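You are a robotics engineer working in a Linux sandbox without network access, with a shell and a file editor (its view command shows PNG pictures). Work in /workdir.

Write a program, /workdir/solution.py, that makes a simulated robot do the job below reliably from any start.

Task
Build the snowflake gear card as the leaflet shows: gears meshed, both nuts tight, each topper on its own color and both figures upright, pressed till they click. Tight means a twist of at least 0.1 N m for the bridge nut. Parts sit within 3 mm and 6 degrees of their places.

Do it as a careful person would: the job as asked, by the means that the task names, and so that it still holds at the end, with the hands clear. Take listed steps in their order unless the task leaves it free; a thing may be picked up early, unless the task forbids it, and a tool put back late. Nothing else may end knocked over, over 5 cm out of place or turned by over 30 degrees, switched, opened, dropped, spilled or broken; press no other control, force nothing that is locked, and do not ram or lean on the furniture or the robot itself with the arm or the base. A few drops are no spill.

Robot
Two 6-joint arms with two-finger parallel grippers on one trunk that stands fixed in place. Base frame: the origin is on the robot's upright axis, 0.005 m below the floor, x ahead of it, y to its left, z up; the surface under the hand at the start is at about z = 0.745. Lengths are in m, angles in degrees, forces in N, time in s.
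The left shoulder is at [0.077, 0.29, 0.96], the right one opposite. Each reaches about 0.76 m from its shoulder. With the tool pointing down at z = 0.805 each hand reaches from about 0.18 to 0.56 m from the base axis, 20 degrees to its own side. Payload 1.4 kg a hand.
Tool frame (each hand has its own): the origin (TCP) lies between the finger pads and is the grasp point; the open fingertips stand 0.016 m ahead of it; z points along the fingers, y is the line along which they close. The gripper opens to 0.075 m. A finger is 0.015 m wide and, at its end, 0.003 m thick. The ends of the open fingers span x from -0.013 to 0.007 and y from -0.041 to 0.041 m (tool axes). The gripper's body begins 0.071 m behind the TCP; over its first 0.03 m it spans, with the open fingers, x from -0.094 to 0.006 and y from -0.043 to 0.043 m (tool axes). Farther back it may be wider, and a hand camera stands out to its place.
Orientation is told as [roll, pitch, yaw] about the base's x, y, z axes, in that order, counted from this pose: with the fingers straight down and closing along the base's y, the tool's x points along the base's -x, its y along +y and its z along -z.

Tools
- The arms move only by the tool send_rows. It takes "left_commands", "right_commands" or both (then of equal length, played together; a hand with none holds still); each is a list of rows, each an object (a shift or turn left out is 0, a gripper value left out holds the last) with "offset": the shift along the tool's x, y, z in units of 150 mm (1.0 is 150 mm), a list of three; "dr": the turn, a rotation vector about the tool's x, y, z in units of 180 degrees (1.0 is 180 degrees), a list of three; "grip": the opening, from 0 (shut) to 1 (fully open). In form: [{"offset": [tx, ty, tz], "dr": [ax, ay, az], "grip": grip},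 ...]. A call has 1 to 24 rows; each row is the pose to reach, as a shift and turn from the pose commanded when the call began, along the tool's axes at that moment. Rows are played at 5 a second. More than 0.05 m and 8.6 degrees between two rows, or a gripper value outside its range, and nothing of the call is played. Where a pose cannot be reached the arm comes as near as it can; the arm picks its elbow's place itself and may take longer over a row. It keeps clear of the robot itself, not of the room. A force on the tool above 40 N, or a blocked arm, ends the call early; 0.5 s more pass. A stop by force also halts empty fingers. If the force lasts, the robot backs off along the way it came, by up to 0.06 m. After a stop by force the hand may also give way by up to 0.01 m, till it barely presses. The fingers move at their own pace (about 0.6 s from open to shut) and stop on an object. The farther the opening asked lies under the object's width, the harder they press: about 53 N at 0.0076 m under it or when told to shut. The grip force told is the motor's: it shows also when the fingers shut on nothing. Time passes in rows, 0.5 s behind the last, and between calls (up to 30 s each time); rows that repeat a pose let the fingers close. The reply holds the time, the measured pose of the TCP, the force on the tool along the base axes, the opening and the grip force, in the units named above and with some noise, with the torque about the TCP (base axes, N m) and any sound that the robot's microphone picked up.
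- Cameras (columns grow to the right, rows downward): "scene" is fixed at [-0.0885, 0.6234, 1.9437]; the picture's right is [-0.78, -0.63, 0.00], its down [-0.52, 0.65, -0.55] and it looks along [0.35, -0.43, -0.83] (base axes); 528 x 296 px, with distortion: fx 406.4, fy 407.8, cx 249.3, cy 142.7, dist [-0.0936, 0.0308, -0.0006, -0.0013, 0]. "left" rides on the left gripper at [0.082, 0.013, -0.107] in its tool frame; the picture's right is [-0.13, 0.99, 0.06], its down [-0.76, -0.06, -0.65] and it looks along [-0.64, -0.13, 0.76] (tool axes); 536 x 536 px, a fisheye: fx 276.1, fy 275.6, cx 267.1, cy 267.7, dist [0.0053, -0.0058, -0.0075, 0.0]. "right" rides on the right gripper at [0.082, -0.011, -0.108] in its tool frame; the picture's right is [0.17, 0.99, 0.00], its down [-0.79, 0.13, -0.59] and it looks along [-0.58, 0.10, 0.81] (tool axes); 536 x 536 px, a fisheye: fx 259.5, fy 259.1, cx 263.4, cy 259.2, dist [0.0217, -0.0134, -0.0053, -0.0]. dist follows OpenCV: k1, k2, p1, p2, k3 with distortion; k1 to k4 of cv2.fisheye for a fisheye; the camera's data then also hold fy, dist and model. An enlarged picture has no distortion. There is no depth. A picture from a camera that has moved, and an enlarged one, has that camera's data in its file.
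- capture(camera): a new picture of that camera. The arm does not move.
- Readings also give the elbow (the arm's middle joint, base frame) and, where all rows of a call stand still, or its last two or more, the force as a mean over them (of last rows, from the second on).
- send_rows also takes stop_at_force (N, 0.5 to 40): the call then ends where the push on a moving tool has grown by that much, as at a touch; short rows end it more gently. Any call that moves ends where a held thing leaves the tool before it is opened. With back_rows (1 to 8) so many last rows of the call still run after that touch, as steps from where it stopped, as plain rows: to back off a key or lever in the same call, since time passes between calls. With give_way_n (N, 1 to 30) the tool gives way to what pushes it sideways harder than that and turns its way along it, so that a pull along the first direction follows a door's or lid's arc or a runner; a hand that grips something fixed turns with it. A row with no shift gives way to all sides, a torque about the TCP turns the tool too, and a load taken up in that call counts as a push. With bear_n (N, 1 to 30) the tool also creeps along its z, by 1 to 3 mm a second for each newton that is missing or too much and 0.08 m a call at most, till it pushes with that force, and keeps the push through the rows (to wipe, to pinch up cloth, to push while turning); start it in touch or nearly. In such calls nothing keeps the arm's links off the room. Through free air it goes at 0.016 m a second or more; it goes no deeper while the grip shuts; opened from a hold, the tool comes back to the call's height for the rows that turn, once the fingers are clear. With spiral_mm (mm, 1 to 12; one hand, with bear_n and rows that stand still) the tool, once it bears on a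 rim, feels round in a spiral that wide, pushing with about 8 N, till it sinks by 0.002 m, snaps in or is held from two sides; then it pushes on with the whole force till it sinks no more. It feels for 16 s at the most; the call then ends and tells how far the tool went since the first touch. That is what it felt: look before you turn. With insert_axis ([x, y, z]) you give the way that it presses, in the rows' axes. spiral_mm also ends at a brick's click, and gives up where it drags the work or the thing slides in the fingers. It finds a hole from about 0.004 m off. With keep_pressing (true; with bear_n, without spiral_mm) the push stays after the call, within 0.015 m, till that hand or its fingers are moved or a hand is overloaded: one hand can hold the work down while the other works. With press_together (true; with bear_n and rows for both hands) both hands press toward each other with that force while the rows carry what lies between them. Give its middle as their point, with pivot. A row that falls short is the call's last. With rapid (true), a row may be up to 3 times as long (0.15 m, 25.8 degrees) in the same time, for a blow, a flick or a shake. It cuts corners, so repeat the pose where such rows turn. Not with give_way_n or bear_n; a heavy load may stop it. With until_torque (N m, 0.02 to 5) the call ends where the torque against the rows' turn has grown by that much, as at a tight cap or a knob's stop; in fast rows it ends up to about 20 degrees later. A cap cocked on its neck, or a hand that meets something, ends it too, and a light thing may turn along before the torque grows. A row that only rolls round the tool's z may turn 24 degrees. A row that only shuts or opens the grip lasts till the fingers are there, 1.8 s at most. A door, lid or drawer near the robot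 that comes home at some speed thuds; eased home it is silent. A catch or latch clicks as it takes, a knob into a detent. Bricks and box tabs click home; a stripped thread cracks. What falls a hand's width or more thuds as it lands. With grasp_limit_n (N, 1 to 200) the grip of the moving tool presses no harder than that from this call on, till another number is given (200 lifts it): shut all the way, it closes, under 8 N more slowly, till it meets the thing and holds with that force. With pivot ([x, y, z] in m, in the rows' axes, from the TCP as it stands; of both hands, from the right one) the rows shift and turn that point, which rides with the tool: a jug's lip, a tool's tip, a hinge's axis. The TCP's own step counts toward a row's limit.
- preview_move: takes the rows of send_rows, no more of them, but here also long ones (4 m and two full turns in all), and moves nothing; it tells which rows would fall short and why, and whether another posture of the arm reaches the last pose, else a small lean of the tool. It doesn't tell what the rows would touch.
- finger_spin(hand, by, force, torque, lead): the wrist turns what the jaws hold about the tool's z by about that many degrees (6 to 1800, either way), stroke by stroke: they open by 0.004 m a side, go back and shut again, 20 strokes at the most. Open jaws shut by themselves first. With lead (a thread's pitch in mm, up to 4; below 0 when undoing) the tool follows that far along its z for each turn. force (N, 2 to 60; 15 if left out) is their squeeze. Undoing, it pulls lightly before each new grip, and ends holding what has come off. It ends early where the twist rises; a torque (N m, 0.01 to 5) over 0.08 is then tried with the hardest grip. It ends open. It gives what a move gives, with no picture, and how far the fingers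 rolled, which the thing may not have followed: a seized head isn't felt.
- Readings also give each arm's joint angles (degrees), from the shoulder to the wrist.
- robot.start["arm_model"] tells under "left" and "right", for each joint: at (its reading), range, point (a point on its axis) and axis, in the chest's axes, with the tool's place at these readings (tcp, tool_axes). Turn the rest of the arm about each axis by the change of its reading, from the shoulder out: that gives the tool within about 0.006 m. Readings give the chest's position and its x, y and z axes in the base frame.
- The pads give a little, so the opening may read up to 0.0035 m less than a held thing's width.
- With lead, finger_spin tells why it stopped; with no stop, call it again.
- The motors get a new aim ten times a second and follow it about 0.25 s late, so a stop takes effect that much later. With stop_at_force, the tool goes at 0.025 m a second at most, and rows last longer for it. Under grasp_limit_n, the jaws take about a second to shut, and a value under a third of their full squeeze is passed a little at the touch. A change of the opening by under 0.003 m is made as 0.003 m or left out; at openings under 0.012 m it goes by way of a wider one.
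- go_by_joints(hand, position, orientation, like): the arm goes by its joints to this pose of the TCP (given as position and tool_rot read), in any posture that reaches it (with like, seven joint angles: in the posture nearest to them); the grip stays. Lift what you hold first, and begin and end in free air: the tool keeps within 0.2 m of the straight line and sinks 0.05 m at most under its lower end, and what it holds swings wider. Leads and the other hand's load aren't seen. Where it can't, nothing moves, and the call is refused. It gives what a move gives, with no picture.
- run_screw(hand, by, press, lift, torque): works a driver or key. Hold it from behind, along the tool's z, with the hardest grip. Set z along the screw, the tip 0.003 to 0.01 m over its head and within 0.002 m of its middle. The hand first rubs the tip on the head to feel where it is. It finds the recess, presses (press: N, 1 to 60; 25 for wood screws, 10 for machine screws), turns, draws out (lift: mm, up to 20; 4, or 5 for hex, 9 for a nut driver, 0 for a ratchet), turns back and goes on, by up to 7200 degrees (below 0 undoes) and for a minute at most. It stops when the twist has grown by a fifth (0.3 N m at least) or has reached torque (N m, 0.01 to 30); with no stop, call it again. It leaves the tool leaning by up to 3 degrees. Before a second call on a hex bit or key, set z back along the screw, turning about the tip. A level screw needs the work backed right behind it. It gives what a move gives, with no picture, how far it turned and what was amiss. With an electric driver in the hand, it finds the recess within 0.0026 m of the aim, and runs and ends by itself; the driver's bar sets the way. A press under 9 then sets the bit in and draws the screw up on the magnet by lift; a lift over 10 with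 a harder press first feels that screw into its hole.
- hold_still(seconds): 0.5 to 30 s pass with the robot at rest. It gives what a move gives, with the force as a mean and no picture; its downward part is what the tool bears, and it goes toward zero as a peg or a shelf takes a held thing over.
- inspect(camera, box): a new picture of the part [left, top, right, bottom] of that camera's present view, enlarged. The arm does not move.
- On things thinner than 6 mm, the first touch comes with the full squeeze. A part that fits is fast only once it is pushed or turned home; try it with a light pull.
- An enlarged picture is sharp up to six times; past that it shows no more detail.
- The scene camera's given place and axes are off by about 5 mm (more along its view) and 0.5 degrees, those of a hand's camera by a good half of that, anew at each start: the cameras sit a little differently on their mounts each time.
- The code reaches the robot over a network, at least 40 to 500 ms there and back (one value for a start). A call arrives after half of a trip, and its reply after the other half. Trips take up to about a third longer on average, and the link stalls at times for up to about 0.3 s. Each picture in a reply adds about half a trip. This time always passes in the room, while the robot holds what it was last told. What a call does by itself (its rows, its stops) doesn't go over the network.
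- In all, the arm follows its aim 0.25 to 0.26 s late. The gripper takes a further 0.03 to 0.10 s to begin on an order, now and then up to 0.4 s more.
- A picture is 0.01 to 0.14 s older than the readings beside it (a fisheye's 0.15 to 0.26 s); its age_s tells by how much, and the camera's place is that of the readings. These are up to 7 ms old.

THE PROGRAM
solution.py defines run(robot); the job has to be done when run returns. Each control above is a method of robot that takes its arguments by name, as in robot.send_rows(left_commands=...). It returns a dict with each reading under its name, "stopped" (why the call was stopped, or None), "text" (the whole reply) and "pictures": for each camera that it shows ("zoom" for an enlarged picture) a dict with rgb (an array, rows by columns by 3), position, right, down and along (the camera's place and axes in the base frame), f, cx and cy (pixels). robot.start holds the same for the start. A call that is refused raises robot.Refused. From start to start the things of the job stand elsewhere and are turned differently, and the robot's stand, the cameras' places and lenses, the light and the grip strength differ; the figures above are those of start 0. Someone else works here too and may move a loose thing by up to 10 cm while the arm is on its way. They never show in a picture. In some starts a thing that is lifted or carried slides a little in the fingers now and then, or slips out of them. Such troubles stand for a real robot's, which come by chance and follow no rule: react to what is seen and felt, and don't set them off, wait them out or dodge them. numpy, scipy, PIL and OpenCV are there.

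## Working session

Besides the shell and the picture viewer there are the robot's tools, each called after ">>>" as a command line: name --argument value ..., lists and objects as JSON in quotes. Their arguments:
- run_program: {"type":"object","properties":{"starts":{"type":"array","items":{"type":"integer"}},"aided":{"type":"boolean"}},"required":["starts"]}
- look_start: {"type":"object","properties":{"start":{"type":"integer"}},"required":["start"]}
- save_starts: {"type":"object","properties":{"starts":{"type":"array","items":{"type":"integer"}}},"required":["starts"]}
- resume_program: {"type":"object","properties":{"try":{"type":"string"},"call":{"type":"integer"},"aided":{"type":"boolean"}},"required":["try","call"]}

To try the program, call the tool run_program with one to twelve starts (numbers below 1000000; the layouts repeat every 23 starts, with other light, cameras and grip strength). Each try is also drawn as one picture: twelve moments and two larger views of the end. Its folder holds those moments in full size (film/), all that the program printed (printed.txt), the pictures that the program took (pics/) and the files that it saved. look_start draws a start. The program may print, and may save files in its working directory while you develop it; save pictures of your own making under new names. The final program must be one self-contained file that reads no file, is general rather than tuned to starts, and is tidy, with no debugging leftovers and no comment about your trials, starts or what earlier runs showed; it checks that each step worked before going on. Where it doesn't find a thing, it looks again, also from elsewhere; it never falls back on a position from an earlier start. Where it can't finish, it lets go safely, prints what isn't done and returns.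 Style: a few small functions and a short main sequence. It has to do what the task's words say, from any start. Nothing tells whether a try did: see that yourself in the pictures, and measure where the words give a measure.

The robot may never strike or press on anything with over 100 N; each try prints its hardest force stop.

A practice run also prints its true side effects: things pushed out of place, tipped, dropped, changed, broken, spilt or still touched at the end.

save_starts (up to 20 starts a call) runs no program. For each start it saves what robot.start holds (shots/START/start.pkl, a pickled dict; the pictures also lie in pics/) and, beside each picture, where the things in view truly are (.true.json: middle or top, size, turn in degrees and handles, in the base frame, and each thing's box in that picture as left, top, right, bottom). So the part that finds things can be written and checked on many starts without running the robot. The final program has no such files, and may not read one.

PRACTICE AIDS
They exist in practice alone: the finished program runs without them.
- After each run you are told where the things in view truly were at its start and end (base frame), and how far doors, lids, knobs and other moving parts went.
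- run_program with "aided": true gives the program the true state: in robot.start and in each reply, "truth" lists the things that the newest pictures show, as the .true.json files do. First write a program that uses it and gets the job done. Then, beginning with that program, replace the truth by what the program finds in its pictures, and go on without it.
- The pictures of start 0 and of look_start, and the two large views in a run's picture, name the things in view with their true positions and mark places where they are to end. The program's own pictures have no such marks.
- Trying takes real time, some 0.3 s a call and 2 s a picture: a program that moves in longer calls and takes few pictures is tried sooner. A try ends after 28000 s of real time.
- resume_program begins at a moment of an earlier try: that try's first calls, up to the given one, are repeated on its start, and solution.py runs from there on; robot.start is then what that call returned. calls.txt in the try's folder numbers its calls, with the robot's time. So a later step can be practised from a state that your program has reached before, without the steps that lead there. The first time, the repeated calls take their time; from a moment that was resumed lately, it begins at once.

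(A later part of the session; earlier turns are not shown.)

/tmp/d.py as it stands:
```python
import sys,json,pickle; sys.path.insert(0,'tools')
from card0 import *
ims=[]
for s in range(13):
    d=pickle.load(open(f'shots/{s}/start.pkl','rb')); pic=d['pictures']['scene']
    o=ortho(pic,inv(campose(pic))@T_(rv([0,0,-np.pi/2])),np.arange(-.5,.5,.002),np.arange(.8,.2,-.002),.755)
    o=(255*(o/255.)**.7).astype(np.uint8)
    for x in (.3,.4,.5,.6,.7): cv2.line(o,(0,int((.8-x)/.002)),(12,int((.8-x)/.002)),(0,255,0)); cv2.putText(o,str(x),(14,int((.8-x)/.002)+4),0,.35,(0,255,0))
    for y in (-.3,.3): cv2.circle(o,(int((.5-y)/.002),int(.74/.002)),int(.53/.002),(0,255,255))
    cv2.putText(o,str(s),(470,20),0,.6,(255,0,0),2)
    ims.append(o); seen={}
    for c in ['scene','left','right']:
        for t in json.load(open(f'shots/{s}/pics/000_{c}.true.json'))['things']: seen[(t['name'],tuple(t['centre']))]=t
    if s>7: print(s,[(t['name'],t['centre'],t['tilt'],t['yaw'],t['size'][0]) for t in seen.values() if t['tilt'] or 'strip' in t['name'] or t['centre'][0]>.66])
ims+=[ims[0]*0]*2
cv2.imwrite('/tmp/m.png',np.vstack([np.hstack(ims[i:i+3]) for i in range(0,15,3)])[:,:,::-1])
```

```bash
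cd /workdir; cat src/g_*.py
```

```text
# ---------------------------------------------------------------- handling parts

def unseen_turn(kind, pose):
    """The share of a pose's turn after which a part of that kind looks the same."""
    return yaw(pose) - (kind.period and wrap(yaw(pose), kind.period))


def track(bench, arm, part, least=.55, any_lie=False):
    """Corrects a part's pose, and if asked also the way it lies, by a close look. Tells whether it was there."""
    kind, unit, before = part.kind, bench.unit, part.pose
    middle = apply(before, kind.mark * unit)
    shot = arm.look() if kind is STRIP else arm.zoom(middle, kind.radius * unit + 14)
    level = frame(middle, Z * yaw(before)) @ frame(-kind.mark * unit)
    fits = [fit(shot, BETWEEN_FINGERS.get(kind, kind), inv(shot.pose) @ guess, unit, reaches + (8, 5, 3, 2), (4, 4, 3, lean, lean, .1))
            for guess, lean in ((before, .06), (level, .004)) for reaches in ((), (16, 12), (32, 24, 16, 12))]
    fits = [(kind, shot.pose @ seen, share) for seen, share in fits]
    if max(share for *_, share in fits) < kind.bars[1] + .12:
        for lie in kind.lies if any_lie else [kind]:
            plane = before @ frame(lie.mark * unit)
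            hints = [pose for on in (plane, frame(plane[:3, 3])) for _, _, pose in leads(shot, [lie], on, 50, unit)[:2]]
            fits += [(lie, *settle(shot, lie, pose, unit)) for pose in hints if same_place(part, Part(lie, pose), 1.5 * unit)]
    lie, pose, share = max(fits, key=lambda found: found[2] - tilt(found[1]) / 4)
    LOG("  track %.2f %d" % (share, len(fits)), (pose - before)[:3, 3], rotvec(inv(before) @ pose) / DEG, "tilt %.1f" % (tilt(pose) / DEG), *["%s %.2f" % (k.name[-4:], max([0] + [f[2] for f in fits if f[0] is k])) for k in kind.lies if any_lie and len(fits) > 6])
    SHOW(shot, lie, inv(shot.pose) @ pose)
    if share < least:
        return False
    if lie is not kind:
        part.tint = tint_of(shot, lie, pose, unit)
    part.kind, part.pose = lie, pose @ frame(turn=-Z * unseen_turn(lie, inv(before) @ pose))
    return True


class Load:
    """A part in a hand. `held` is its pose in the hand, `seat` the pose that it is meant for on the card."""

    def __init__(self, bench, arm, part, held, seat):
        self.bench, self.arm, self.part, self.held, self.seat = bench, arm, part, held, seat
        self.arm.clicked = False

    def hand(self, height=0, turn=0, aside=0j):
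        """Where the hand is when the part is that far off its seat."""
        return self.bench.card @ frame((aside.real, aside.imag, height)) @ self.seat @ frame(turn=Z * turn) @ inv(self.held)

    def offset(self):
        """How far the part is off its seat: height, turn, aside."""
        pose = inv(self.bench.card) @ self.arm.pose @ self.held
        x, y, z = (pose - self.seat)[:3, 3]
        return z, yaw(inv(self.seat) @ pose), x + 1j * y

    def move(self, steps, **options):
        """Moves the part through offsets from its seat."""
        self.arm.follow([self.arm.solve(self.hand(*step)) for step in steps], **options)
        LOG("   at", np.array([self.offset()[2].real, self.offset()[2].imag, self.offset()[0]]), self.arm.twist)

    def look(self):
        """Sees how the part sits in the hand."""
        self.part.pose = self.arm.pose @ self.held
        if self.arm.width < 5 or not track(self.bench, self.arm, self.part, .33):
            raise Trouble("the part is not in the hand as it should be")
        self.held = inv(self.arm.pose) @ self.part.pose
        LOG("  seen", (inv(self.bench.card) @ self.part.pose - self.seat)[:3, 3], rotvec(inv(self.bench.card @ self.seat) @ self.part.pose) / DEG)

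    def carry(self, height):
        """Carries the part to that height over its seat, turned the way that suits the arm best."""
        bench, kind = self.bench, self.part.kind
        step = 5 * DEG if kind is TOPPER or not kind.period else kind.period
        seats = self.seat @ np.array([frame(turn=Z * angle) for angle in np.arange(0, 2 * np.pi - .01, step)])
        costs = awkwardness(bench, self.arm, bench.card @ seats @ inv(self.held), self.part)
        LOG("  carry %.1f" % costs.min())
        if costs.min() == np.inf:
            raise Trouble("the part's place is out of reach")
        self.seat = seats[costs.argmin()]
        bench.travel(self.arm, self.hand(height), load=apply(self.held, kind.edges[::4, :3] * (1, 1, 0) * bench.unit))

    def lift(self):
        self.arm.lift(30)
        self.look()

    def let_go(self):
        """Opens the hand. Tells whether the part is then seen between the fingers."""
        self.part.pose, self.bench.load = self.arm.pose @ self.held, None
        self.arm.grip(self.arm.width + 2 * PLAY + 2)
        return track(self.bench, self.arm, self.part)


def on_pin(bench, part, goal):
    """Whether a part is well down on the pin at its goal."""
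    x, y, z = (part.pose - goal)[:3, 3]
    return np.hypot(x, y) < 6 and z < part.kind.slide.mean() * bench.unit


def look_around(bench, arm, part):
    """Forgets a loose part, and notes what lies around its place."""
    bench.loose.remove(part)
    point = np.r_[apply(part.pose, part.kind.mark * bench.unit)[:2], bench.card[2, 3] + 2]
    bench.overlook(arm, point, 300)
    bench.learn(bench.spot(arm.zoom(point, 120), point, 150))


def sight(bench, arm, part):
    """Makes sure that a loose part lies where and how it is thought to."""
    kind = part.kind
    if not track(bench, arm, part, any_lie=True):
        look_around(bench, arm, part)
        raise Trouble("the part is not where it was")
    if part.kind is not kind:
        raise Trouble("the part lies another way up")


def approach(bench, part):
    """Brings the nearer camera close to a part, facing it if it stands on its rim. Returns that arm."""
    arm = bench.nearest_arm(place := part.pose[:3, 3])
    facing = wrap(yaw(part.pose) + np.arctan2(*(place - arm.shoulder)[:2]), np.pi)
    bench.overlook(arm, place, 210, .7 * facing * (part.kind in FALLEN), 10 * DEG, 15 * DEG)
    if Part(CARD, bench.card).gap(part.pose[:3, 3], bench.unit) < 40:
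        bench.see_card(arm)
    return arm


def examine(bench, part):
    sight(bench, approach(bench, part), part)


def straddle(bench, arm, part, grip, width):
    """Brings the open fingers down round a part; narrows them where they land on a neighbour."""
    height, snug, bias = (part.kind.height - part.kind.holds[0, 2]) * bench.unit + 9, width + 2 * PLAY, np.zeros(3)
    roomy = snug + 2 * np.clip(bench.clearance(apply(part.pose @ grip, hand_points(arm, snug + 8)), part) - 1, 0, 4)
    bench.travel(arm, raised(part.pose @ grip, height + 14), opening=roomy + 20)
    sight(bench, arm, part)
    arm.glide(raised(part.pose @ grip, height), opening=roomy)
    for opening in (snug, snug - 2, snug - 3, snug - 3):
        arm.lower(part.pose @ grip, height, bias)
        there = track(bench, arm, part, .4) or view_blocked(bench, arm, arm.pose, part)
        if not there or norm(rotvec(inv(arm.pose) @ part.pose @ grip)) > 12 * DEG:
            raise Trouble("the part has moved")
        miss = (arm.pose - part.pose @ grip)[:3, 3]
        if norm(miss / (2.5, 2.5, 3.2 if part.kind is STRIP else 1.5)) < 1:
            return
        if miss[2] > 1.2:
            arm.grip(opening)
        bias, height = bias - .6 * np.clip(miss, -3, 3), max(5, miss[2] + 3)


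def take(bench, part, goal):
    """Grips a part in a way that suits its goal."""
    cost, arm, grip, width = best_grip(bench, part, goal)
    LOG("PICK", part.kind.name, part.colour, "%.1f" % cost, arm.name, "lean %.0f roll %.0f" % (np.arcsin(-grip[2, 0]) / DEG, grip[2, 1] / DEG), part.pose[:3, 3])
    if cost == np.inf:
        raise Trouble("the part cannot be taken")
    straddle(bench, arm, part, grip, width)
    arm.grip(0)
    LOG("  gripped %.1f of %.1f" % (arm.width, width), (arm.pose - part.pose @ grip)[:3, 3])
    if abs(arm.width + PAD_GIVE - width) > 4:
        raise Trouble("the fingers missed the part")
    held = inv(arm.pose) @ part.pose
    squared = frame(Z * 10, np.cross(Y, held[:3, 2]) * held[1, 2]) @ frame(Z * -10)    # the jaws straighten what they hold
    bench.load = Load(bench, arm, part, squared @ held, inv(bench.card) @ goal)
    return bench.load


def put_down(load):
    """Sets a held part down at a free place."""
    load.carry(25)
    with contextlib.suppress(Trouble):
        load.look()
    load.arm.lower(load.hand(), 25, -2 * Z)
    load.let_go()
    load.arm.lift(40)


def relay(bench, part, place):
    if place is None:
        raise Trouble("there is no way to move the " + part.kind.name)
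    load = take(bench, part, place)
    load.lift()
    put_down(load)


def set_aside(bench, part):
    examine(bench, part)
    relay(bench, part, best_stop(bench, part)[1])


def stand_up(bench, part):
    """Turns a fallen part from its face onto its rim, and from its rim upright."""
    lies = part.kind.lies
    for part.kind in lies[lies.index(part.kind):]:
        place, goal = tipping_place(bench, part)
        clear_the_way(bench, part, inv(bench.card) @ goal)
        relay(bench, part, goal)
        part.pose = place
    look_around(bench, bench.working, part)


def find_fallen(bench, kind, views):
    """Looks closely at what may be a fallen part of a kind, till one bears that out."""
    suspects = []
    for part in sorted((part for view in views for part in bench.suspects(*view, kind.lies[1:])), key=lambda part: -part.merit):
        if len(suspects) < 8 and not any(same_place(part, other, bench.unit) for other in suspects):
            suspects.append(part)
    for part in suspects:
        LOG("SUSPECT", part.kind.name, "%.2f" % part.merit, part.pose[:3, 3], len(suspects))
        with contextlib.suppress(Trouble):
            if track(bench, approach(bench, part), part, .6, any_lie=True):
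                return bench.learn([part])


def seek(bench, kind, colour, goal):
    """A loose part of a kind and colour, near a goal. If none is known: looks again, for a fallen one, and under the strip."""
    def known():
        return [part for part in bench.loose if part.kind is kind and part.doubt(colour) < .15]

    for turn in (50, -50, 0, None):
        for part in [part for part in bench.loose if part.kind in kind.lies[1:]][:1]:
            stand_up(bench, part)
        if parts := sorted(known(), key=lambda part: part.off_colour(colour) if colour else -part.merit):
            return min(parts[:1 if colour else bench.lacking(kind)], key=lambda part: norm((part.pose - goal)[:3, 3]))
        if turn is None:
            raise LookupError(f"the {kind.name} is nowhere to be seen")
        for strip in [part for part in bench.loose if part.kind is STRIP and not turn]:
            set_aside(bench, strip)
        views = survey(bench, turn * DEG)
        if not known():
            find_fallen(bench, kind, views)


def clear_the_way(bench, part, seat):
    """Moves what hems a part in, or the part itself, till one grip will take it to its seat."""
    for _ in range(5):
        examine(bench, part)
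        if on_pin(bench, part, goal := bench.card @ seat):
            return
        if covers := [other for room, other in neighbours(bench, part, range(2, 25, 2)) if room < -1]:
            set_aside(bench, covers[0])
            continue
        direct = best_grip(bench, part, goal)[0]
        detour, stop = best_stop(bench, part, goal)
        LOG("WAY", part.kind.name, "%.1f %.1f" % (direct, detour))
        close = [other for room, other in neighbours(bench, part, [0]) if room < 30]
        if close and min(direct, detour) > TIGHT_SPOT:
            set_aside(bench, close[0])
        elif detour < direct:
            relay(bench, part, stop)
        else:
            return


def fetch(bench, part, seat):
    """Takes a part and carries it over its pin, unless it is on that already."""
    load = take(bench, part, bench.card @ seat)
    if on_pin(bench, part, bench.card @ seat):
        load.seat = seat @ frame(turn=Z * unseen_turn(part.kind, inv(bench.card @ seat) @ part.pose))
    else:
        load.lift()
        load.carry(part.kind.slide[0] * bench.unit + 20)
        bench.find_card(load.arm)
        load.look()
    return load


def press_home(load, most):
    """Presses a part harder and harder, by that many newtons at the most, till it clicks. Tells whether it did."""
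    for force in range(8, most + 1, 7):
        if load.arm.clicked:
            break
        with contextlib.suppress(Stopped):
            load.arm.press(force)
        LOG("   press", force, load.arm.clicked)
    load.arm.relax()
    return load.arm.clicked


def rub(load, height, middle, heading):
    """Rubs a part about, and turns it to and fro, on what holds it up."""
    kind, share = load.part.kind, np.arange(1, 23) / 22
    twist = kind.period / 2 if kind in GEARS else 1 * DEG if kind.period > np.pi else 3 * DEG
    sweeps = 4 * np.sin(4 * np.pi * share) * np.exp(1j * (np.pi * share + heading))
    load.move(zip(itertools.repeat(height - 5), twist * np.sin(2 * np.pi * share), middle + sweeps))


def slide_on(load):
    """Lowers a part over its pin. Where it is held up, rubs it about, and tries anew a little to the side."""
    tip, foot = load.part.kind.slide * load.bench.unit
    height, bias = min(tip, load.offset()[0]), 0j

    def down():
        return load.offset()[0] < foot + 1.5

    def home():
        return press_home(load, min(36, 8 + attempt * (7 if down() else 2))) if load.part.kind in SNAPPING else down()

    for attempt in range(12):
        aim, top = .35 * attempt ** .5 * np.exp(2.4j * attempt), max(height, foot + 4) + 6
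        load.arm.glide(load.hand(top, 0, aim + bias), 5)
        load.bench.find_card(load.arm)
        load.look()
        caught = down()                                   # the card has come up with the part
        load.move([(top + (foot - 1 - top) * share, 0, aim + bias) for share in np.r_[0, 0, eased(int((top - foot) / 2) + 3)]])
        height, _, aside = load.offset()
        if home() or caught and load.part.kind not in SNAPPING:
            LOG("  ON after", attempt, caught)
            return
        rub(load, height, aim, attempt)
        height, bias = load.offset()[0], .7 * bias + .35 * (aim - aside)
        if home():
            LOG("  ON after", attempt, "rubbed")
            return
    raise Trouble("the part does not go on")


def clear_hands(bench):
    """Opens the hands where they are, lifts them and parks them."""
    for arm in bench.arms:
        with contextlib.suppress(Trouble):
            arm.relax()
            arm.grip(arm.width + 2 * PLAY + 2)
            arm.lift(40 * (arm.pose[2, 3] < 850))
    for arm in bench.arms:
        with contextlib.suppress(Trouble):
            bench.park(arm)
    bench.load = bench.working = None


def unload(load):
    """Gets rid of a part that is still held: leaves it on its pin if it is there, or else puts it down."""
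    bench, part = load.bench, load.part
    part.pose = load.arm.pose @ load.held
    if load.arm.clicked and part.kind in SNAPPING:
        bench.add(part, load.seat)
    elif load.arm.width > 3 and not on_pin(bench, part, bench.card @ load.seat):
        places = free_places(bench, part)
        for place in places[awkwardness(bench, load.arm, places @ inv(load.held), part).argsort()[:9:2]]:
            with contextlib.suppress(Trouble):
                load.seat = inv(bench.card) @ place
                load.arm.lift(30 * (load.offset()[0] < 50))
                return put_down(load)


def recover(bench):
    """After a mishap: empties and clears the hands, and finds the card again."""
    if bench.load:
        unload(bench.load)
    clear_hands(bench)
    for arm in bench.arms:
        with contextlib.suppress(Trouble):
            bench.travel(arm, overview_pose(arm), opening=75)
            return bench.find_card(arm)


# ---------------------------------------------------------------- tightening a nut

HOLDING_FORCE = 14    # N on the card
SEATING_TWIST = .13   # N m at which a stroke ends
TIGHT_TWIST = .2      # N m beyond the joints' friction


def hold_card(bench, arm, swept):
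    pose = holding_pose(bench, arm, swept)
    bench.travel(arm, raised(bench.card @ pose, 40), opening=0)
    bench.find_card(arm)
    arm.lower(bench.card @ pose, 40, -Z)
    arm.press(HOLDING_FORCE)


def nut_height(load):
    """How high the nut between the open fingers stands over its seat."""
    bench, arm = load.bench, load.arm
    bench.find_card(arm)
    pose = bench.card @ bench.built[load.part]
    shot = arm.zoom(apply(pose, Z * 8), 26)
    seen, share = max((fit(shot, NUT, inv(shot.pose) @ pose, bench.unit, reaches + (8, 5, 3, 2), (.3, .3, 2, 1e-3, 1e-3, 1e-4))
                       for reaches in ((), (16, 12), (32, 24, 16, 12))), key=lambda found: found[1])
    height = (inv(bench.card @ load.seat) @ shot.pose @ seen)[2, 3]
    LOG("  nut %.2f" % share, (inv(bench.card @ load.seat) @ shot.pose @ seen)[:3, 3], pose[:2, 3])
    if share < .4:
        SHOW(shot, NUT, seen)
        raise Trouble("the nut is not on its stud")
    bench.built[load.part] = raised(load.seat, height)
    return height


def pull_tight(load, span, friction):
    """Turns a seated nut on in small steps, as far as the stroke goes. Tells whether the twist was reached."""
    load.arm.partner.press(HOLDING_FORCE)
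    height, turn, aside = load.offset()
    turn = wrap(turn + span / 2) - span / 2
    for angle in np.arange(turn, max(-span, turn - 36 * DEG), -3 * DEG):
        load.move([(height, angle, aside)])
        if load.arm.twist - friction > TIGHT_TWIST:
            return True
    return False


def run_down(load, span):
    """Turns a nut stroke by stroke till it is tight."""
    bench, arm, frictions = load.bench, load.arm, [.05]
    home, opening, shares = bench.card @ load.seat, arm.width, np.linspace(0, 1, round(span / HEADINGS[1]) + 1)
    for _ in range(int(12 * 2 * np.pi / span)):
        if not np.any(arm.partner.strain):
            arm.partner.press(HOLDING_FORCE)
        height = nut_height(load)
        homeward = np.clip((inv(bench.card) @ home - load.seat)[:2, 3], -4, 4) @ (1, 1j)
        load.move([(height,)])
        arm.grip(0)
        options = {"rapid": True} if height > 2 else {"until_torque": SEATING_TWIST}
        try:
            load.move([(height - share, -span * share, homeward * share) for share in shares[1:]], **options)
            frictions.append(arm.twist)
        except Stopped:
            if pull_tight(load, span, np.median(frictions)):
                arm.grip(opening)
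                return nut_height(load) < 1.5
        arm.grip(opening)
        turn = wrap(load.offset()[1] + span / 2) - span / 2
        load.move([(height, turn * share) for share in shares[-2::-1]], rapid=True)
    return False
```

```bash
cd /workdir; cat src/h_*.py; cat solution.py; cat /tmp/sol_drop.py; cat tools/dev.py
```

```text
# ---------------------------------------------------------------- the leaflet's steps

def accept(bench, part, seat):
    """Counts a part as fitted if it sits right on its pin; a nut may stand high yet. Tells whether it does."""
    off = inv(bench.card @ seat) @ part.pose
    right = on_pin(bench, part, bench.card @ seat) and tilt(off) < 5 * DEG and (part.kind is NUT or norm(off[:3, 3]) < 3)
    if right:
        bench.add(part, seat @ frame(Z * off[2, 3], Z * yaw(off)))
    return right


def fit_part(bench, kind, spot, height=0, turn=0, colour=None):
    """Fetches a part and puts it on its pin at a spot of the card."""
    seat = frame(np.array([*spot, height]) * bench.unit, Z * turn)
    if any(part.kind is kind and norm((place - seat)[:2, 3]) < 5 for part, place in bench.built.items()):
        return
    part = seek(bench, kind, colour, bench.card @ seat)
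    clear_the_way(bench, part, seat)
    if kind not in SNAPPING and accept(bench, part, seat):
        return
    load = fetch(bench, part, seat)
    slide_on(load)
    if kind in SNAPPING and load.arm.clicked:
        bench.add(part, load.seat)
    seen = load.let_go() and bench.see_card(load.arm)
    LOG("  FREE", seen, (inv(bench.card @ load.seat) @ part.pose)[:3, 3], rotvec(inv(bench.card @ load.seat) @ part.pose) / DEG)
    load.arm.lift(40)
    if not (part in bench.built or seen and accept(bench, part, seat)):
        raise Trouble("the part does not sit right")


def fit_gear(bench, n):
    """Puts gear n on its pin, turned so that its teeth fall into the gaps of the one before."""
    turn = 0
    for part, seat in bench.built.items():
        if n and part.kind is GEARS[n - 1]:
            line = np.arctan2(*np.subtract(PINS[n], PINS[n - 1])[::-1])
            turn = line + np.pi + (np.pi + (line - yaw(seat)) * TEETH[n - 1]) / TEETH[n]
    fit_part(bench, GEARS[n], PINS[n], turn=turn)


def tighten(bench, side):
    """Screws the nut on one side down, while the other hand holds the card."""
    arm = bench.arms[side]
    nut = next(part for part, seat in bench.built.items() if part.kind is NUT and seat[0, 3] * arm.side < 0)
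    grip, span = widest_stroke(bench, arm, nut)
    seat = raised(bench.built[nut], NUT_SEAT * bench.unit - bench.built[nut][2, 3])
    load, opening = Load(bench, arm, nut, inv(grip), seat), NUT.holds[0, 4] * bench.unit + 13
    swept = np.vstack([apply(load.hand(0, turn), hand_points(arm, opening)) for turn in np.linspace(0, -span, 13)])
    hold_card(bench, arm.partner, swept)
    bench.swing(arm, raised(nut.pose @ grip, 30), opening=opening)
    bench.find_card(arm)
    arm.lower(nut.pose @ grip, 30)
    if not run_down(load, span):
        raise Trouble("the nut does not come tight on the strip")
    clear_hands(bench)


def leaflet_steps():
    """Each step's name, its function and that function's arguments."""
    sides = list(enumerate(["left", "right"]))
    return [*[(colour + " gear", fit_gear, n) for n, colour in enumerate(COLOURS)],
            *[(side + " spacer", fit_part, SPACER, STUDS[n]) for n, side in sides],
            ("bridge strip", fit_part, STRIP, np.mean(STUDS, 0), SPACER.height),
            *[step for n, side in sides for step in ((side + " nut", fit_part, NUT, STUDS[n], NUT_SEAT),
                                                     (f"tightening the {side} nut", tighten, n))],
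            *[(COLOURS[n] + " topper", fit_part, TOPPER, PINS[n], TOPPER_SEAT, 0, COLOURS[n]) for n in reversed(range(6))],
            ("gingerbread man", fit_part, MAN, PEGS[0]),
            ("mug", fit_part, MUG, PEGS[1])]


def persist(bench, tries, step, *arguments):
    """Does a step; after a mishap, tidies up and does it again."""
    for bench.mishaps in range(tries):
        try:
            return step(bench, *arguments)
        except Trouble:
            LOG("TROUBLE", bench.mishaps, TRACE())
            recover(bench)
            if bench.mishaps == tries - 1:
                raise


def run(robot):
    bench, to_do = Bench(robot), leaflet_steps()
    try:
        persist(bench, 3, calibrate)
        survey(bench)
        while to_do:
            persist(bench, 12, *to_do[0][1:])
            to_do.pop(0)
        print("The card is built.")
    except (Trouble, LookupError) as trouble:
        print(f"Stopped: {trouble}. Not done: {', '.join(step[0] for step in to_do)}.")
    finally:
        clear_hands(bench)
import sys; sys.path.insert(0,'/workdir/tools')
from dev import *
def run(robot): full(robot)
import sys; sys.path.insert(0,'/workdir/tools')
from dev import *
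def patch(L,R,B):
    rng=np.random.default_rng(R.st); carry=L.Load.carry; done=set(); persist=L.persist
    def drop_carry(load,height):
        key=(load.part.kind.name,load.part.colour,len(B.built))
        if key in done or rng.random()>(.45 if load.part.kind in L.GEARS else .75): done.add(key); return carry(load,height)
        done.add(key); arm=load.arm; play=arm.play
        def bad(aims,opening=None,**o):
            del arm.play; k=int(rng.integers(1,min(len(aims)-1,20))); w=arm.width
            aims=[s for a,b in zip([arm.aim]+aims,aims) for s in arm.divide(a,b,False)][:k+2]; origin=L.inv(arm.chain(arm.aim,False))
            rows=[{"offset":(s[:3,3]/150).tolist(),"dr":(L.rotvec(s)/np.pi).tolist(),"grip":(w+8)/75*(i>=k-1)} for i,s in enumerate(origin@arm.chain(a,False) for a in aims)]
            r=arm.read(arm.call('send_rows',**{arm.name+'_commands':rows})); arm.partner.read(r); R.log('DROP',key,(L.inv(B.card)@arm.pose@load.held)[:3,3])
            for a in (arm.partner,arm): a.resync(a.q)
            arm.grip(0); raise L.Stopped('dropped')
        arm.play=bad
        try: return carry(load,height)
        finally: arm.__dict__.pop('play',None)
    L.Load.carry=drop_carry
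    def P(bench,tries,step,*a):
        try: return persist(bench,tries,(lambda *a:None) if step is L.tighten else step,*a)
        except (L.Trouble,LookupError) as e:
            R.log('GIVEN UP',e); print('given up',e); L.recover(bench)
            if a and a[0] in (L.SPACER,L.STRIP): raise
    L.persist=P
def run(robot): full(robot,patch=patch)
import sys,pickle,glob,types,cv2,time,traceback,numpy as np
cv2.setNumThreads(1)
np.set_printoptions(suppress=True,linewidth=220,precision=2)
def source(): return ''.join(open(f).read() for f in sorted(glob.glob('/workdir/src/[a-z]_*.py'))).rstrip()+'\n'
def load(path=None):
    if path is None:
        import os; path='/tmp/lib_%d.py'%os.getpid(); open(path,'w').write(source())
    m=types.ModuleType('lib'); sys.modules['lib']=m; m.LOG=m.SHOW=m.TRACK=m.TRACE=lambda *a,**k:None; exec(compile(open(path).read(),path,'exec'),m.__dict__); return m
def pack(r):
    r=dict(r)
    if r.get('pictures'): r['pictures']={k:dict(p,rgb=cv2.imencode('.png',p['rgb'],[cv2.IMWRITE_PNG_COMPRESSION,1])[1].tobytes()) for k,p in r['pictures'].items()}
    return r
def unpack(r):
    r=dict(r)
    if r.get('pictures'): r['pictures']={k:dict(p,rgb=cv2.imdecode(np.frombuffer(p['rgb'],np.uint8),1)) for k,p in r['pictures'].items()}
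    return r
class Rec:
    def __init__(s,robot):
        s.robot=robot; s.start=robot.start; s.Refused=robot.Refused; s.f=open('rec.pkl','wb'); s.n=0; s.tag=None; s.t=0; s.t0=time.time()
        pickle.dump(('start',{},pack(robot.start),None),s.f); s.out=open('log.txt','w')
    def log(s,*a): print('%d|%.0f'%(s.n,s.t),*a,file=s.out,flush=True)
    def __getattr__(s,name):
        def call(**kw):
            s.n+=1
            if time.time()-s.t0>10000: s.log('TIME CAP'); raise SystemExit
            try: r=getattr(s.robot,name)(**kw)
            except s.Refused as e:
                pickle.dump((name,kw,{'refused':str(e)},s.tag),s.f); s.log('REFUSED',name,e); raise
            s.t=r.get('time_s',s.t)
            pickle.dump((name,kw,pack(r),s.tag),s.f); s.f.flush()
            if name not in('preview_move','capture','inspect'):
                for l in r['text'].split('\n'):
                    if not l.startswith(('left_','right_','time_s','chest','left joints allow','right joints allow')): s.log('TEXT',l)
            return r
        return call
def records(run):
    f=open(f'/workdir/runs/{run}/rec.pkl','rb')
    while 1:
        try: yield pickle.load(f)
        except (EOFError,pickle.UnpicklingError): return
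class Fake:
    class Refused(Exception): pass
    def __init__(s,start): s.start=unpack(start)
def shots(L,run,want=lambda tag:True):
    """yield (n, tag, arm, shot or None, reply)"""
    it=records(run); robot=Fake(next(it)[2]); arms={h:L.Arm(robot,h) for h in('left','right')}
    for n,(name,kw,r,tag) in enumerate(it,1):
        h=kw.get('camera') or kw.get('hand') or ('left' if 'left_commands' in kw else 'right')
        if h not in arms: continue
        a=arms[h]
        if h+'_position' in r: a.read(r)
        if r.get('pictures') and want(tag): yield n,tag,a,a.shot(list(unpack(r)['pictures'].values())[0]),r
def draw(L,shot,shape,pose,unit,img=None,s=2,col=(0,255,0),mask=True):
    if img is None: img=cv2.resize(shot.rgb,None,fx=s,fy=s,interpolation=cv2.INTER_CUBIC)
    S=shape.seen_from(np.linalg.inv(pose)[:3,3]/unit); px=shot.project(L.apply(pose,S[:,:3]*unit))
    for p in px[shot.shows(L.apply(pose,S[:,:3]*unit))|(not mask)]: cv2.circle(img,tuple(int(v) for v in np.clip((p+.5)*s-.5,-1e4,1e4)*8),6,col,-1,cv2.LINE_AA,3)
    return img
def sheet(ims,cols,path='/tmp/m.png',size=None):
    ims=[np.clip(i,0,255).astype(np.uint8) for i in ims]
    if size: ims=[cv2.resize(i,(size,int(size*i.shape[0]/i.shape[1])),interpolation=cv2.INTER_AREA) for i in ims]
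    h=max(i.shape[0] for i in ims); w=max(i.shape[1] for i in ims); M=np.zeros((h*((len(ims)+cols-1)//cols),w*cols,3),np.uint8)
    for k,i in enumerate(ims): M[k//cols*h:k//cols*h+i.shape[0],k%cols*w:k%cols*w+i.shape[1]]=i if i.ndim==3 else i[...,None]
    cv2.imwrite(path,M[...,::-1])
def text(img,t,y=14,sc=.5):
    img=np.ascontiguousarray(img); cv2.putText(img,str(t),(2,y),0,sc,(0,0,0),3,cv2.LINE_AA); cv2.putText(img,str(t),(2,y),0,sc,(255,255,0),1,cv2.LINE_AA); return img
def calshots(L,run,want):
    cal=pickle.load(open(f'/workdir/runs/{run}/cal.pkl','rb')); out=[]
    for n,tag,a,shot,r in shots(L,run,want):
        setcal(a,cal); out.append((tag,shot,r.get('truth')))
    return cal,out
def setcal(a,cal):
    for k,v in zip(('errors','mount','drift','fade'),cal['arms'][a.name]): setattr(a,k,v)
def getcal(arms): return {a.name:(a.errors,a.mount,a.drift,a.fade) for a in arms}
def truth(st):
    import json; out=[]
    ls=[json.load(open(f)) for f in glob.glob(f'/workdir/shots/{st}/pics/*.true.json')]
    ls+=[r.get('truth') or [] for _,_,r,_ in records(f'014_start{st}')]
    for l in ls:
        if isinstance(l,dict): l=l.get('things') or l.get('truth') or []
        for t in l:
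            if 'centre' in t and not any(o['name']==t['name'] and np.linalg.norm(np.subtract(o['centre'],t['centre']))<.004 for o in out): out.append(t)
    return out
def kindname(n): return next((k for k in('topper','spacer','nut','strip','mug') if k in n),'gingerbread man' if 'ginger' in n else n)
def bench(L,st,robot=None):
    fs=sorted(glob.glob(f'/workdir/runs/0[3-9]*_start{st}/state_*.pkl'),key=lambda f:(-int(f.split('/')[3][:3]),int(f.split('_')[-1][:-4])))
    if fs and st!=12: return undump(L,fs[0])[0]
    run=f'014_start{st}'; cal=pickle.load(open(f'/workdir/runs/{run}/cal.pkl','rb'))
    B=L.Bench(robot or Fake(next(records(run))[2])); B.card=cal['card']; B.unit=cal['unit']
    for a in B.arms: setcal(a,cal)
    B.board,B.leaflet,P=pickle.load(open(f'/workdir/runs/{run}/map.pkl','rb')); K={k.name:k for k in L.KINDS+getattr(L,"FALLEN",[])}
    for n,pose,m,t in P:
        p=L.Part(K[n],pose@L.frame(L.X*2.6*B.unit*(n=='mug'))); p.merit,p.tint=m,t; B.loose.append(p)
    return B
def setup(robot):
    import os
    L=load(); R=Rec(robot); L.LOG=R.log; os.makedirs('show',exist_ok=True); R.st=int(os.getcwd().split('start')[-1].split('_')[0]); R.unit=None
    def SHOW(shot,kind,T):
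        im=draw(L,shot,kind,T,R.B.unit,s=1)[::-1,::-1]; cv2.imwrite('show/%04d.jpg'%R.n,text(im,f'{R.n} {kind.name}',20,.7)[...,::-1])
    L.SHOW=SHOW
    return L,R
def save_state(R,B,extra=None):
    P=lambda p:(p.kind.name,{k:v for k,v in p.__dict__.items() if k!='kind'})
    pickle.dump(dict(st=R.st,n=R.n,card=B.card,loose=[P(p) for p in B.loose],built=[(P(p),s) for p,s in B.built.items()],working=B.arms.index(B.working),extra=extra,
        arms=[{k:getattr(a,k) for k in('q','aim','slack','width')} for a in B.arms]),open('state_%d.pkl'%R.n,'wb')); R.log('STATE',R.n)
def load_state(L,R,path):
    S=pickle.load(open(path,'rb')); B=bench(L,S['st']); R.start=B.robot.start; B.robot=R; R.n=S['n']; K={k.name:k for k in L.KINDS+getattr(L,"FALLEN",[])}
    def P(x): p=L.Part(K[x[0]],None); p.__dict__.update(x[1]); return p
    for a,d in zip(B.arms,S['arms']): a.robot=R; a.__dict__.update(d)
    B.card=S['card']; B.loose=[P(x) for x in S['loose']]; B.built={P(x):s for x,s in S['built']}; B.working=B.arms[S['working']]; R.B=B
    return B,S['extra']
def pics(L,st,run,first=0):
    """calibrated shots of a (resumed) run by call number"""
    B=bench(L,st); arms={a.name:a for a in B.arms}; out={}; it=records(run); next(it)
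    for n,(name,kw,r,tag) in enumerate(it,first+1):
        h=kw.get('camera') or kw.get('hand') or ('left' if 'left_commands' in kw else 'right')
        if h not in arms: continue
        if h+'_position' in r: arms[h].read(r)
        if r.get('pictures'): out[n]=arms[h].shot(list(unpack(r)['pictures'].values())[0]); out[n].truth=r.get('truth')
    return B,out

# ---- full runs
def dump(R,B,step):
    P=lambda p:(p.kind.name,{k:v for k,v in p.__dict__.items() if k!='kind'})
    pickle.dump(dict(st=R.st,n=R.n,step=step,start=pack(B.robot.start),bench={k:v for k,v in B.__dict__.items() if k not in('robot','arms','working','loose','built','load')},loose=[P(p) for p in B.loose],built=[(P(p),s) for p,s in B.built.items()],
        working=B.working and B.working.name,arms=[{k:v for k,v in a.__dict__.items() if k not in('robot','partner')} for a in B.arms]),open('state_%d.pkl'%R.n,'wb'))
def undump(L,path,R=None):
    S=pickle.load(open(path,'rb')); F=Fake(S['start']); B=L.Bench(F); K={k.name:k for k in L.KINDS+getattr(L,"FALLEN",[])}
    if R: R.start=F.start; R.n=S['n']; R.B=B; B.robot=R
    def P(x): p=L.Part(K[x[0]],None); p.__dict__.update(x[1]); return p
    for a,d in zip(B.arms,S['arms']): a.robot=B.robot; a.__dict__.update(d)
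    B.__dict__.update(S['bench']); B.loose=[P(x) for x in S['loose']]; B.built={P(x):s for x,s in S['built']}; B.working=next((a for a in B.arms if a.name==S['working']),None)
    return B,S['step']
def full(robot,state=None,upto=None,patch=None):
    L,R=setup(robot); L.TRACE=lambda:' < '.join('%s:%d'%(f.name,f.lineno) for f in traceback.extract_tb(sys.exc_info()[2])[::-1])+' '+str(sys.exc_info()[1])
    open('lib.py','w').write(source()); tf=open('follow.pkl','wb'); cur={}
    def TRACK(arm,path=None,lead=None):
        if path is not None: cur.update(q0=arm.q,aim0=arm.aim,path=np.array(path),lead=lead)
        else: pickle.dump(dict(cur,n=R.n,arm=arm.name,q=arm.q,aim=arm.aim,by=[f.name for f in traceback.extract_stack()[-5:-2]]),tf); tf.flush()
    L.TRACK=TRACK; steps=L.leaflet_steps(); first=0; persist=L.persist
    if state:
        B,first=undump(L,state,R); L.calibrate=lambda b:None; survey=L.survey
        def skip(b): L.survey=survey
        L.survey=skip
    else: R.B=B=L.Bench(R)
    L.Bench=lambda r:B; L.leaflet_steps=lambda:steps[first:upto]; k=[first]
    def P(bench,tries,step,*a):
        if step is not L.calibrate: dump(R,B,k[0]); R.log('=== STEP',k[0],steps[k[0]][0],'cpu %.0f'%time.process_time()); k[0]+=1
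        return persist(bench,tries,step,*a)
    L.persist=P
    if patch: patch(L,R,B)
    try: L.run(R)
    except SystemExit: print('time cap')
    except Exception: R.log(traceback.format_exc()); print(traceback.format_exc()[-600:])
    R.log('END')
def replay(L,run,ns=None,first=0):
    """yield (n, bench at the step's start with the arms of call n, shot)"""
    states={int(f.split('_')[-1][:-4]):f for f in glob.glob(f'/workdir/runs/{run}/state_*.pkl')}; B=None; it=records(run); next(it)
    if first: B,_=undump(L,states[first])
    for n,(name,kw,r,tag) in enumerate(it,first+1):
        if B:
            for a in B.arms:
                if a.name+'_position' in r: a.read(r)
            if r.get('pictures') and (ns is None or n in ns):
                s=next(a for a in B.arms if a.name==kw['camera']).shot(list(unpack(r)['pictures'].values())[0]); s.truth=r.get('truth'); yield n,B,s
        if n in states: B,_=undump(L,states[n])
        if ns is not None and n>max(ns,default=0): return
def loglines(run): return [(int(l.split('|')[0]),l.split(' ',1)[1].strip()) for l in open(f'/workdir/runs/{run}/log.txt') if l[0].isdigit() and ' ' in l]
```

```bash
cd /workdir; cat tools/fs.py; echo ----; cat tools/lies.py; echo ----; cat /tmp/l5.py; echo ----; cat /tmp/l6.py; echo ----; cat tools/surv.py; echo ---; cat tools/mock.py
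```

```text
from dev import *
def fshots(L,want=lambda d:True):
    Bs={}
    for d in pickle.load(open('/tmp/fshots.pkl','rb')):
        if not want(d): continue
        key=(d['run'],d['state'])
        if key not in Bs: Bs={key:undump(L,'/workdir/runs/%s/state_%d.pkl'%key)[0]}
        B=Bs[key]; s=object.__new__(L.Shot); s.__dict__.update(d['d']); s.rgb=cv2.imdecode(np.frombuffer(d['rgb'],np.uint8),1); s.arm=next(a for a in B.arms if a.name==d['arm'])
        P=s.pose; ray=P[:3,:3]@np.r_[(np.array(s.rgb.shape[1::-1])/2-s.centre)/s.focal,1]
        yield d,B,s,P[:3,3]+ray*(B.card[2,3]+2-P[2,3])/ray[2]
----
"""close looks of round parts, upright and fallen"""
import sys,re; sys.path.insert(0,'/workdir/tools')
from dev import *
def collect():
    L=load(); out=[]
    for run in sorted(glob.glob('/workdir/runs/03[3478]_start*')):
        run=run.split('/')[-1]; ll=loglines(run); want={}
        for i,(n,l) in enumerate(ll):
            if l.startswith('PICK') and l.split()[1] in('nut','spacer','topper') and not (run<'037_' and l.split()[1]=='topper' and n%3) and ('rim' in l or not run.startswith('037')):
                p=np.array(re.search(r'\[(.*)\]',l)[1].split(),float); k=l.split()[1]+' on its rim'*('rim' in l)
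                for m in [m for m,t in ll[:i] if t.startswith('track')][-1:]+[m for m,t in ll[i:] if t.startswith('track')][:1]: want[m]=(k,p)
        if run=='037_start65': want={n:('false spacer',p) for n,(k,p) in want.items()}
        if run=='038_start92': want.update({n:('nut on its face',np.array([363,-5,751.])) for n,l in ll if n>420 and l.startswith('track')})
        if run=='038_start98': want.update({n:('nut on its face',np.array([310,-188,745.])) for n,l in ll if n>660 and l.startswith('track')})
        try:
          for n,B,s in replay(L,run,want):
            a=s.arm; d={k:v for k,v in s.__dict__.items() if k not in('arm','rgb','clear','truth')}
            out.append(dict(run=run,n=n,kind=want[n][0],p=want[n][1],unit=B.unit,d=d,cal=(a.name,a.errors,a.mount,a.drift,a.fade),rgb=cv2.imencode('.png',s.rgb)[1],ground=B.board[0][2,3]))
        except Exception as e: print(run,e)
    pickle.dump(out,open('/tmp/lies.pkl','wb')); print(len(out))
def looks(L,want=lambda d:True):
    B=bench(L,92)
    for d in pickle.load(open('/tmp/lies.pkl','rb')):
        if not want(d): continue
        a=next(a for a in B.arms if a.name==d['cal'][0]); _,a.errors,a.mount,a.drift,a.fade=d['cal']; B.unit=d['unit']
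        s=object.__new__(L.Shot); s.__dict__.update(d['d'],arm=a,clear=None,rgb=cv2.imdecode(d['rgb'],1)); a.zoom=lambda *x:s
        P=s.pose; ray=P[:3,:3]@np.r_[(np.array(s.rgb.shape[1::-1])/2-s.centre)/s.focal,1]; z=d['p'][2]+9*B.unit
        yield d,B,a,s,P[:3,3]+ray*(z-P[2,3])/ray[2]-L.Z*9*B.unit
if __name__=='__main__': collect()
----
import sys,collections; sys.path.insert(0,'/workdir/tools')
from fs import *
L=load(); K={k.name:k for k in L.KINDS}; S=collections.defaultdict(list)
T={('37',1151):(423,199),('40',753):(363,31),('43',604):(561,-136),('41',892):(409,-86),('36',1121):(349,-193),('38',868):(517,-295)}; t=time.time(); cnt=collections.Counter()
T={k:v for k,v in T.items() if k[0] in sys.argv[1:]}
for d,B,s,pt in fshots(L,lambda d:(d['run'][9:],d['span']) in T):
    key=(d['run'][9:],d['span']); k=K[d['kind']]; cnt[key]+=1
    for p in B.suspects(s,pt,k.lies[1:]): S[key+(min(2,(cnt[key]-1)//25),)].append((round(float(p.merit),2),p.kind.name[-4:].strip(),'TRUE' if L.norm(p.pose[:2,3]-T[key])<25 else tuple(int(v) for v in p.pose[:2,3])))
for k,v in S.items(): v.sort(key=lambda x:-x[0]); print(k,len(v),'true',[x[0] for x in v if x[2]=='TRUE'][:5],'false',[x for x in v if x[2]!='TRUE'][:4])
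print(time.time()-t)
----
import sys; sys.path.insert(0,'/workdir/tools')
from fs import *
L=load(); K={k.name:k for k in L.KINDS}; ims=[]
T={('37',1151):(423,199,759),('40',753):(363,31,752),('41',892):(409,-86,758)}
def crop(s,k,p,u,t,dr=True):
    T=L.inv(s.pose)@p; c=L.apply(T,k.mark*u*.8); sc=s.focal[0]/c[2]; z=max(1,round(7/sc)); im=draw(L,s,k,T,u,s=z) if dr else cv2.resize(s.rgb,None,fx=z,fy=z); h=int(24*sc*z)
    return text(cv2.resize(cv2.getRectSubPix(im,(2*h,2*h),tuple(map(float,s.project(c)*z)))[::-1,::-1],(200,200)),t)
fp=[]
for d,B,s,pt in fshots(L,lambda d:(d['run'][9:],d['span']) in T):
    k=K[d['kind']].lies[-1]; t=np.array(T[d['run'][9:],d['span']],float)
    if d['n']%5==0: fp+=[(p.merit,crop(s,k,p.pose,B.unit,'F %.2f'%p.merit)) for p in B.suspects(s,pt,[k])]
    if not s.shows(L.apply(L.inv(s.pose),t+15*np.array([L.X,-L.X,L.Y,-L.Y]))).all(): continue
    H=sorted([h for a in(-45,45) for b in(-45,45) for h in L.leads(s,[k],L.frame(pt+(a,b,8)),70,B.unit)],key=lambda h:-h[0]); h=[(i,m,p) for i,(m,_,p) in enumerate(H) if L.norm(p[:2,3]-t[:2])<12]
    if not h: ims.append(crop(s,k,L.frame(t-L.Z*12),B.unit,'%s/%d none'%(d['run'][9:],d['n']),False)); continue
    fits=[(i,m*k.bars[0],*L.settle(s,k,p,B.unit)) for i,m,p in h]; i,m,p,sh=max(fits,key=lambda f:f[3]); ims.append(crop(s,k,p,B.unit,'%d #%d %.2f %.2f'%(d['n'],i,m,sh)))
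print(len(ims)); sheet(ims[:36]+[i for _,i in sorted(fp,key=lambda f:-f[0])[:9]],9)
----
"""survey regression on recorded runs"""
import sys,re; sys.path.insert(0,'/workdir/tools')
from dev import *
L=load(); from lib import *
def views(run):
    f=min(glob.glob(f'/workdir/runs/{run}/state_*.pkl'),key=lambda f:int(f.split('_')[-1][:-4])); B,_=undump(L,f); last=int(f.split('_')[-1][:-4]); V=[]
    for n,(name,kw,r,tag) in enumerate(records(run)):
        if n>last: break
        for a in B.arms:
            if a.name+'_position' in r: a.read(r)
        if name=='inspect':
            s=next(a for a in B.arms if a.name==kw['camera']).shot(unpack(r)['pictures']['zoom']); cam=s.pose; ray=cam[:3,:3]@np.r_[(np.array(s.rgb.shape[1::-1])/2-s.centre)/s.focal,1]; V.append((s,cam[:3,3]+ray*(B.card[2,3]+2-cam[2,3])/ray[2]))
    return B,V
if __name__=='__main__':
  for run in sorted(glob.glob(f'runs/{sys.argv[1]}')):
    run=run[5:]; B,V=views(run); old=B.loose; B.loose=[]; t=time.time(); B.learn(sorted((p for v in V for p in B.spot(*v,135)),key=lambda p:-p.merit))
    same=lambda p,Q:any(q.kind is p.kind and same_place(p,q,B.unit) for q in Q)
    print(run,'%.0fs'%(time.time()-t),len(old),'lost',[p.kind.name for p in old if not same(p,B.loose)],'extra',[(p.kind.name,round(p.merit,2),p.pose[:3,3].round()) for p in B.loose if not same(p,old)],'weak',[(p.kind.name,round(float(p.merit),2)) for p in B.loose if p.merit<.12],
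      'colour',len({p.colour for p in B.loose})-1,min((round(float(np.diff(sorted(map(p.off_colour,COLOURS)))[0]),2),p.colour) for p in B.loose if p.colour),flush=True)
---
"""kinematic stand-in for the robot: only catches Python errors and counts rows"""
import sys; sys.path.insert(0,'/workdir/tools')
from dev import *
L=load(); from lib import *
def go(st,fail=0,extra=None):
    B=bench(L,st); F=B.robot; A={a.name:a for a in B.arms}; cmd={h:a.chain(a.aim,False) for h,a in A.items()}; q={h:a.q for h,a in A.items()}; w={h:.075 for h in A}; S=dict(t=0,n=0,h=7.,tw=0); rng=np.random.default_rng(st); out=[]
    def reply(stop=None):
        r=dict(text='heard: snap' if any(np.any(a.strain) for a in B.arms) else '',stopped=stop); S['n']+=1; S['t']+=.9
        for h,a in A.items():
            T=a.chain(q[h],False); r.update({h+'_position':T[:3,3]/1000,h+'_tool_rot':Rotation.from_matrix((T@frame(turn=Y*np.pi))[:3,:3]).as_euler('xyz',degrees=True),h+'_gripper_width':max(w[h],S.get("w",11)/1000),h+'_torque':[0,0,S['tw']]})
        return r
    def send_rows(until_torque=None,rapid=False,**kw):
        for h,a in A.items():
            o=cmd[h]
            for row in kw.get(h+'_commands',[])[:5 if until_torque and S['h']<1 else 99]:
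                T=o@frame(np.multiply(row['offset'],150),np.multiply(row['dr'],np.pi)); d=inv(cmd[h])@T; k=3 if rapid else 1; assert norm(d[:3,3])<50*k and norm(rotvec(d))<8.6*DEG*k
                cmd[h]=T; aim=a.joints(T)+L.SAG; q[h]=np.clip(q[h],aim-L.FRICTION,aim+L.FRICTION); w[h]=row.get('grip',w[h]/.075)*.075; S['t']+=.2
        if until_torque and S['h']<1: S['tw']=.4; return reply('the torque grew')
        return reply('a held thing left' if rng.random()<fail/10 else None)
    def go_by_joints(hand,position,orientation): cmd[hand]=A[hand].read_pose({hand+'_position':position,hand+'_tool_rot':orientation}); q[hand]=A[hand].joints(cmd[hand]); return reply()
    F.send_rows,F.go_by_joints=send_rows,go_by_joints
    def nh(load):
        if S['tw']: S['tw'],S['h']=0,7.; return .5
        S['h']-=.5; return S['h']
    all_=list(B.loose)
    def bg(*a): r=best_grip(*a); S['w']=r[3]-1.7; return r
    L.best_grip=bg
    def sv(b,turn=0): b.loose=[p for p in all_ if p not in b.built]; return []
    L.track=lambda *a,**k:rng.random()>=fail; B.spot=lambda *a:[]; L.Arm.zoom=lambda *a:None; L.face_down=lambda *a:False; B.see_card=lambda arm:rng.random()>=fail/3; L.nut_height=nh; L.calibrate=lambda b:[a.resync(a.solve(parking_pose(a))) for a in b.arms]; L.survey=sv; keep=L.Bench; L.Bench=lambda r:B
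    L.TRACE=lambda:str(sys.exc_info()[1]); L.LOG=lambda *a:a[0]=='TROUBLE' and out.append(a[2][:24])
    try: (extra(L,B,all_) if extra else L.run(F))
    finally: L.Bench=keep
    print(st,S,out)
for s in sys.argv[2:]*(__name__=='__main__'): go(int(s),float(sys.argv[1]))
```

```bash
cd /workdir; cat tools/ed.py tools/tr.sh tools/lg.sh tools/show.py tools/final.py; ls runs | tr '\n' ' '
```

```text
def sub(p,a,b):
    p='/workdir/'+p; s=open(p).read(); assert s.count(a)==1,(p,a,s.count(a)); open(p,'w').write(s.replace(a,b))
def cut(p,a,b,new):
    p='/workdir/'+p; s=open(p).read(); i=s.index(a); j=s.index(b,i) if b else len(s); open(p,'w').write(s[:i]+new+s[j:])
A,B,C,D,E,F,G,H='src/a_core.py','src/b_vision.py','src/c_kit.py','src/d_calib.py','src/e_bench.py','src/f_plan.py','src/g_handle.py','src/h_main.py'
#!/bin/bash
# troubles of a batch
for r in $(ls -d /workdir/runs/$1_start* | sort -V); do echo "## $(basename $r) $(stat -c %y $r/log.txt | cut -c12-16)"; awk '/=== STEP/{s=$4" "$5" "$6" "$7} /TROUBLE|Traceback|REFUSED|Error|TEXT (stopped|heard)/ && !/torque grew|heard: snap$/{print "["s"]",$0}' $r/log.txt | sed -E 's/ < persist:[0-9]+//; s/:[0-9]+//g; s/; the commanded pose is now the measured one//; s/ cpu\]/]/' | cut -c1-${W:-170} | head -${N:-6}; done
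#!/bin/bash
awk -F'|' -v a=$2 -v b=$3 '$1>=a && $1<=b' /workdir/runs/$1/log.txt | grep -vE "${4:-NOTHING}" | sed -E 's/\|[0-9]+//; s/  */ /g; s/\[ /[/g; s/ \]/]/g; s/ < persist:[0-9]+//; s/:[0-9]+//g; s/; the commanded pose is now the measured one//' | cut -c1-${W:-150}
import sys,glob; sys.path.insert(0,'/workdir/tools')
from dev import *
# show.py size run:lo:hi ...
size=int(sys.argv[1]); F=[]
for a in sys.argv[2:]:
    run,lo,hi=a.split(':'); F+=[(run,f) for f in sorted(glob.glob(f'/workdir/runs/{run}/show/*.jpg')) if int(lo)<=int(f[-8:-4])<=int(hi)]
sheet([text(cv2.imread(f)[...,::-1],r[9:],45,.7) for r,f in F],min(len(F),1800//size),size=size); print(len(F))
import sys,re; sys.path.insert(0,'/workdir/tools')
from dev import source
s=''.join(l for l in source().splitlines(True) if not re.match(r'\s*(LOG|SHOW|TRACK)\(',l))
assert not re.search(r'LOG|SHOW\(|TRACK\(|TRACE',s)
compile(s,'x','exec'); open(sys.argv[1] if len(sys.argv)>1 else '/workdir/solution.py','w').write(s); print(s.count('\n'),'lines')
014_start0 014_start1 014_start10 014_start11 014_start12 014_start2 014_start3 014_start4 014_start5 014_start6 014_start7 014_start8 014_start9 015_start5 016_start12 017_start12 018_start12 019_start12 020_start12 021_start12 023_start12 024_start12 025_start12 026_start12 027_start12 028_start12 029_start12 030_start12 031_start12 032_start0 032_start1 032_start10 032_start11 032_start2 032_start3 032_start4 032_start5 032_start6 032_start7 032_start8 032_start9 033_start10 033_start11 033_start23 033_start24 033_start25 033_start28 033_start29 033_start3 033_start30 033_start31 033_start32 033_start4 034_start11 034_start13 034_start14 034_start15 034_start16 034_start17 034_start18 034_start19 034_start20 034_start21 034_start22 034_start30 035_start36 035_start37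 035_start38 035_start39 035_start40 035_start41 035_start42 035_start43 035_start44 035_start45 035_start46 035_start47 036_start48 036_start59 037_start60 037_start61 037_start62 037_start63 037_start64 037_start65 037_start66 037_start67 037_start68 037_start69 037_start70 037_start71 038_start100 038_start101 038_start102 038_start103 038_start92 038_start93 038_start94 038_start95 038_start96 038_start97 038_start98 038_start99 
```

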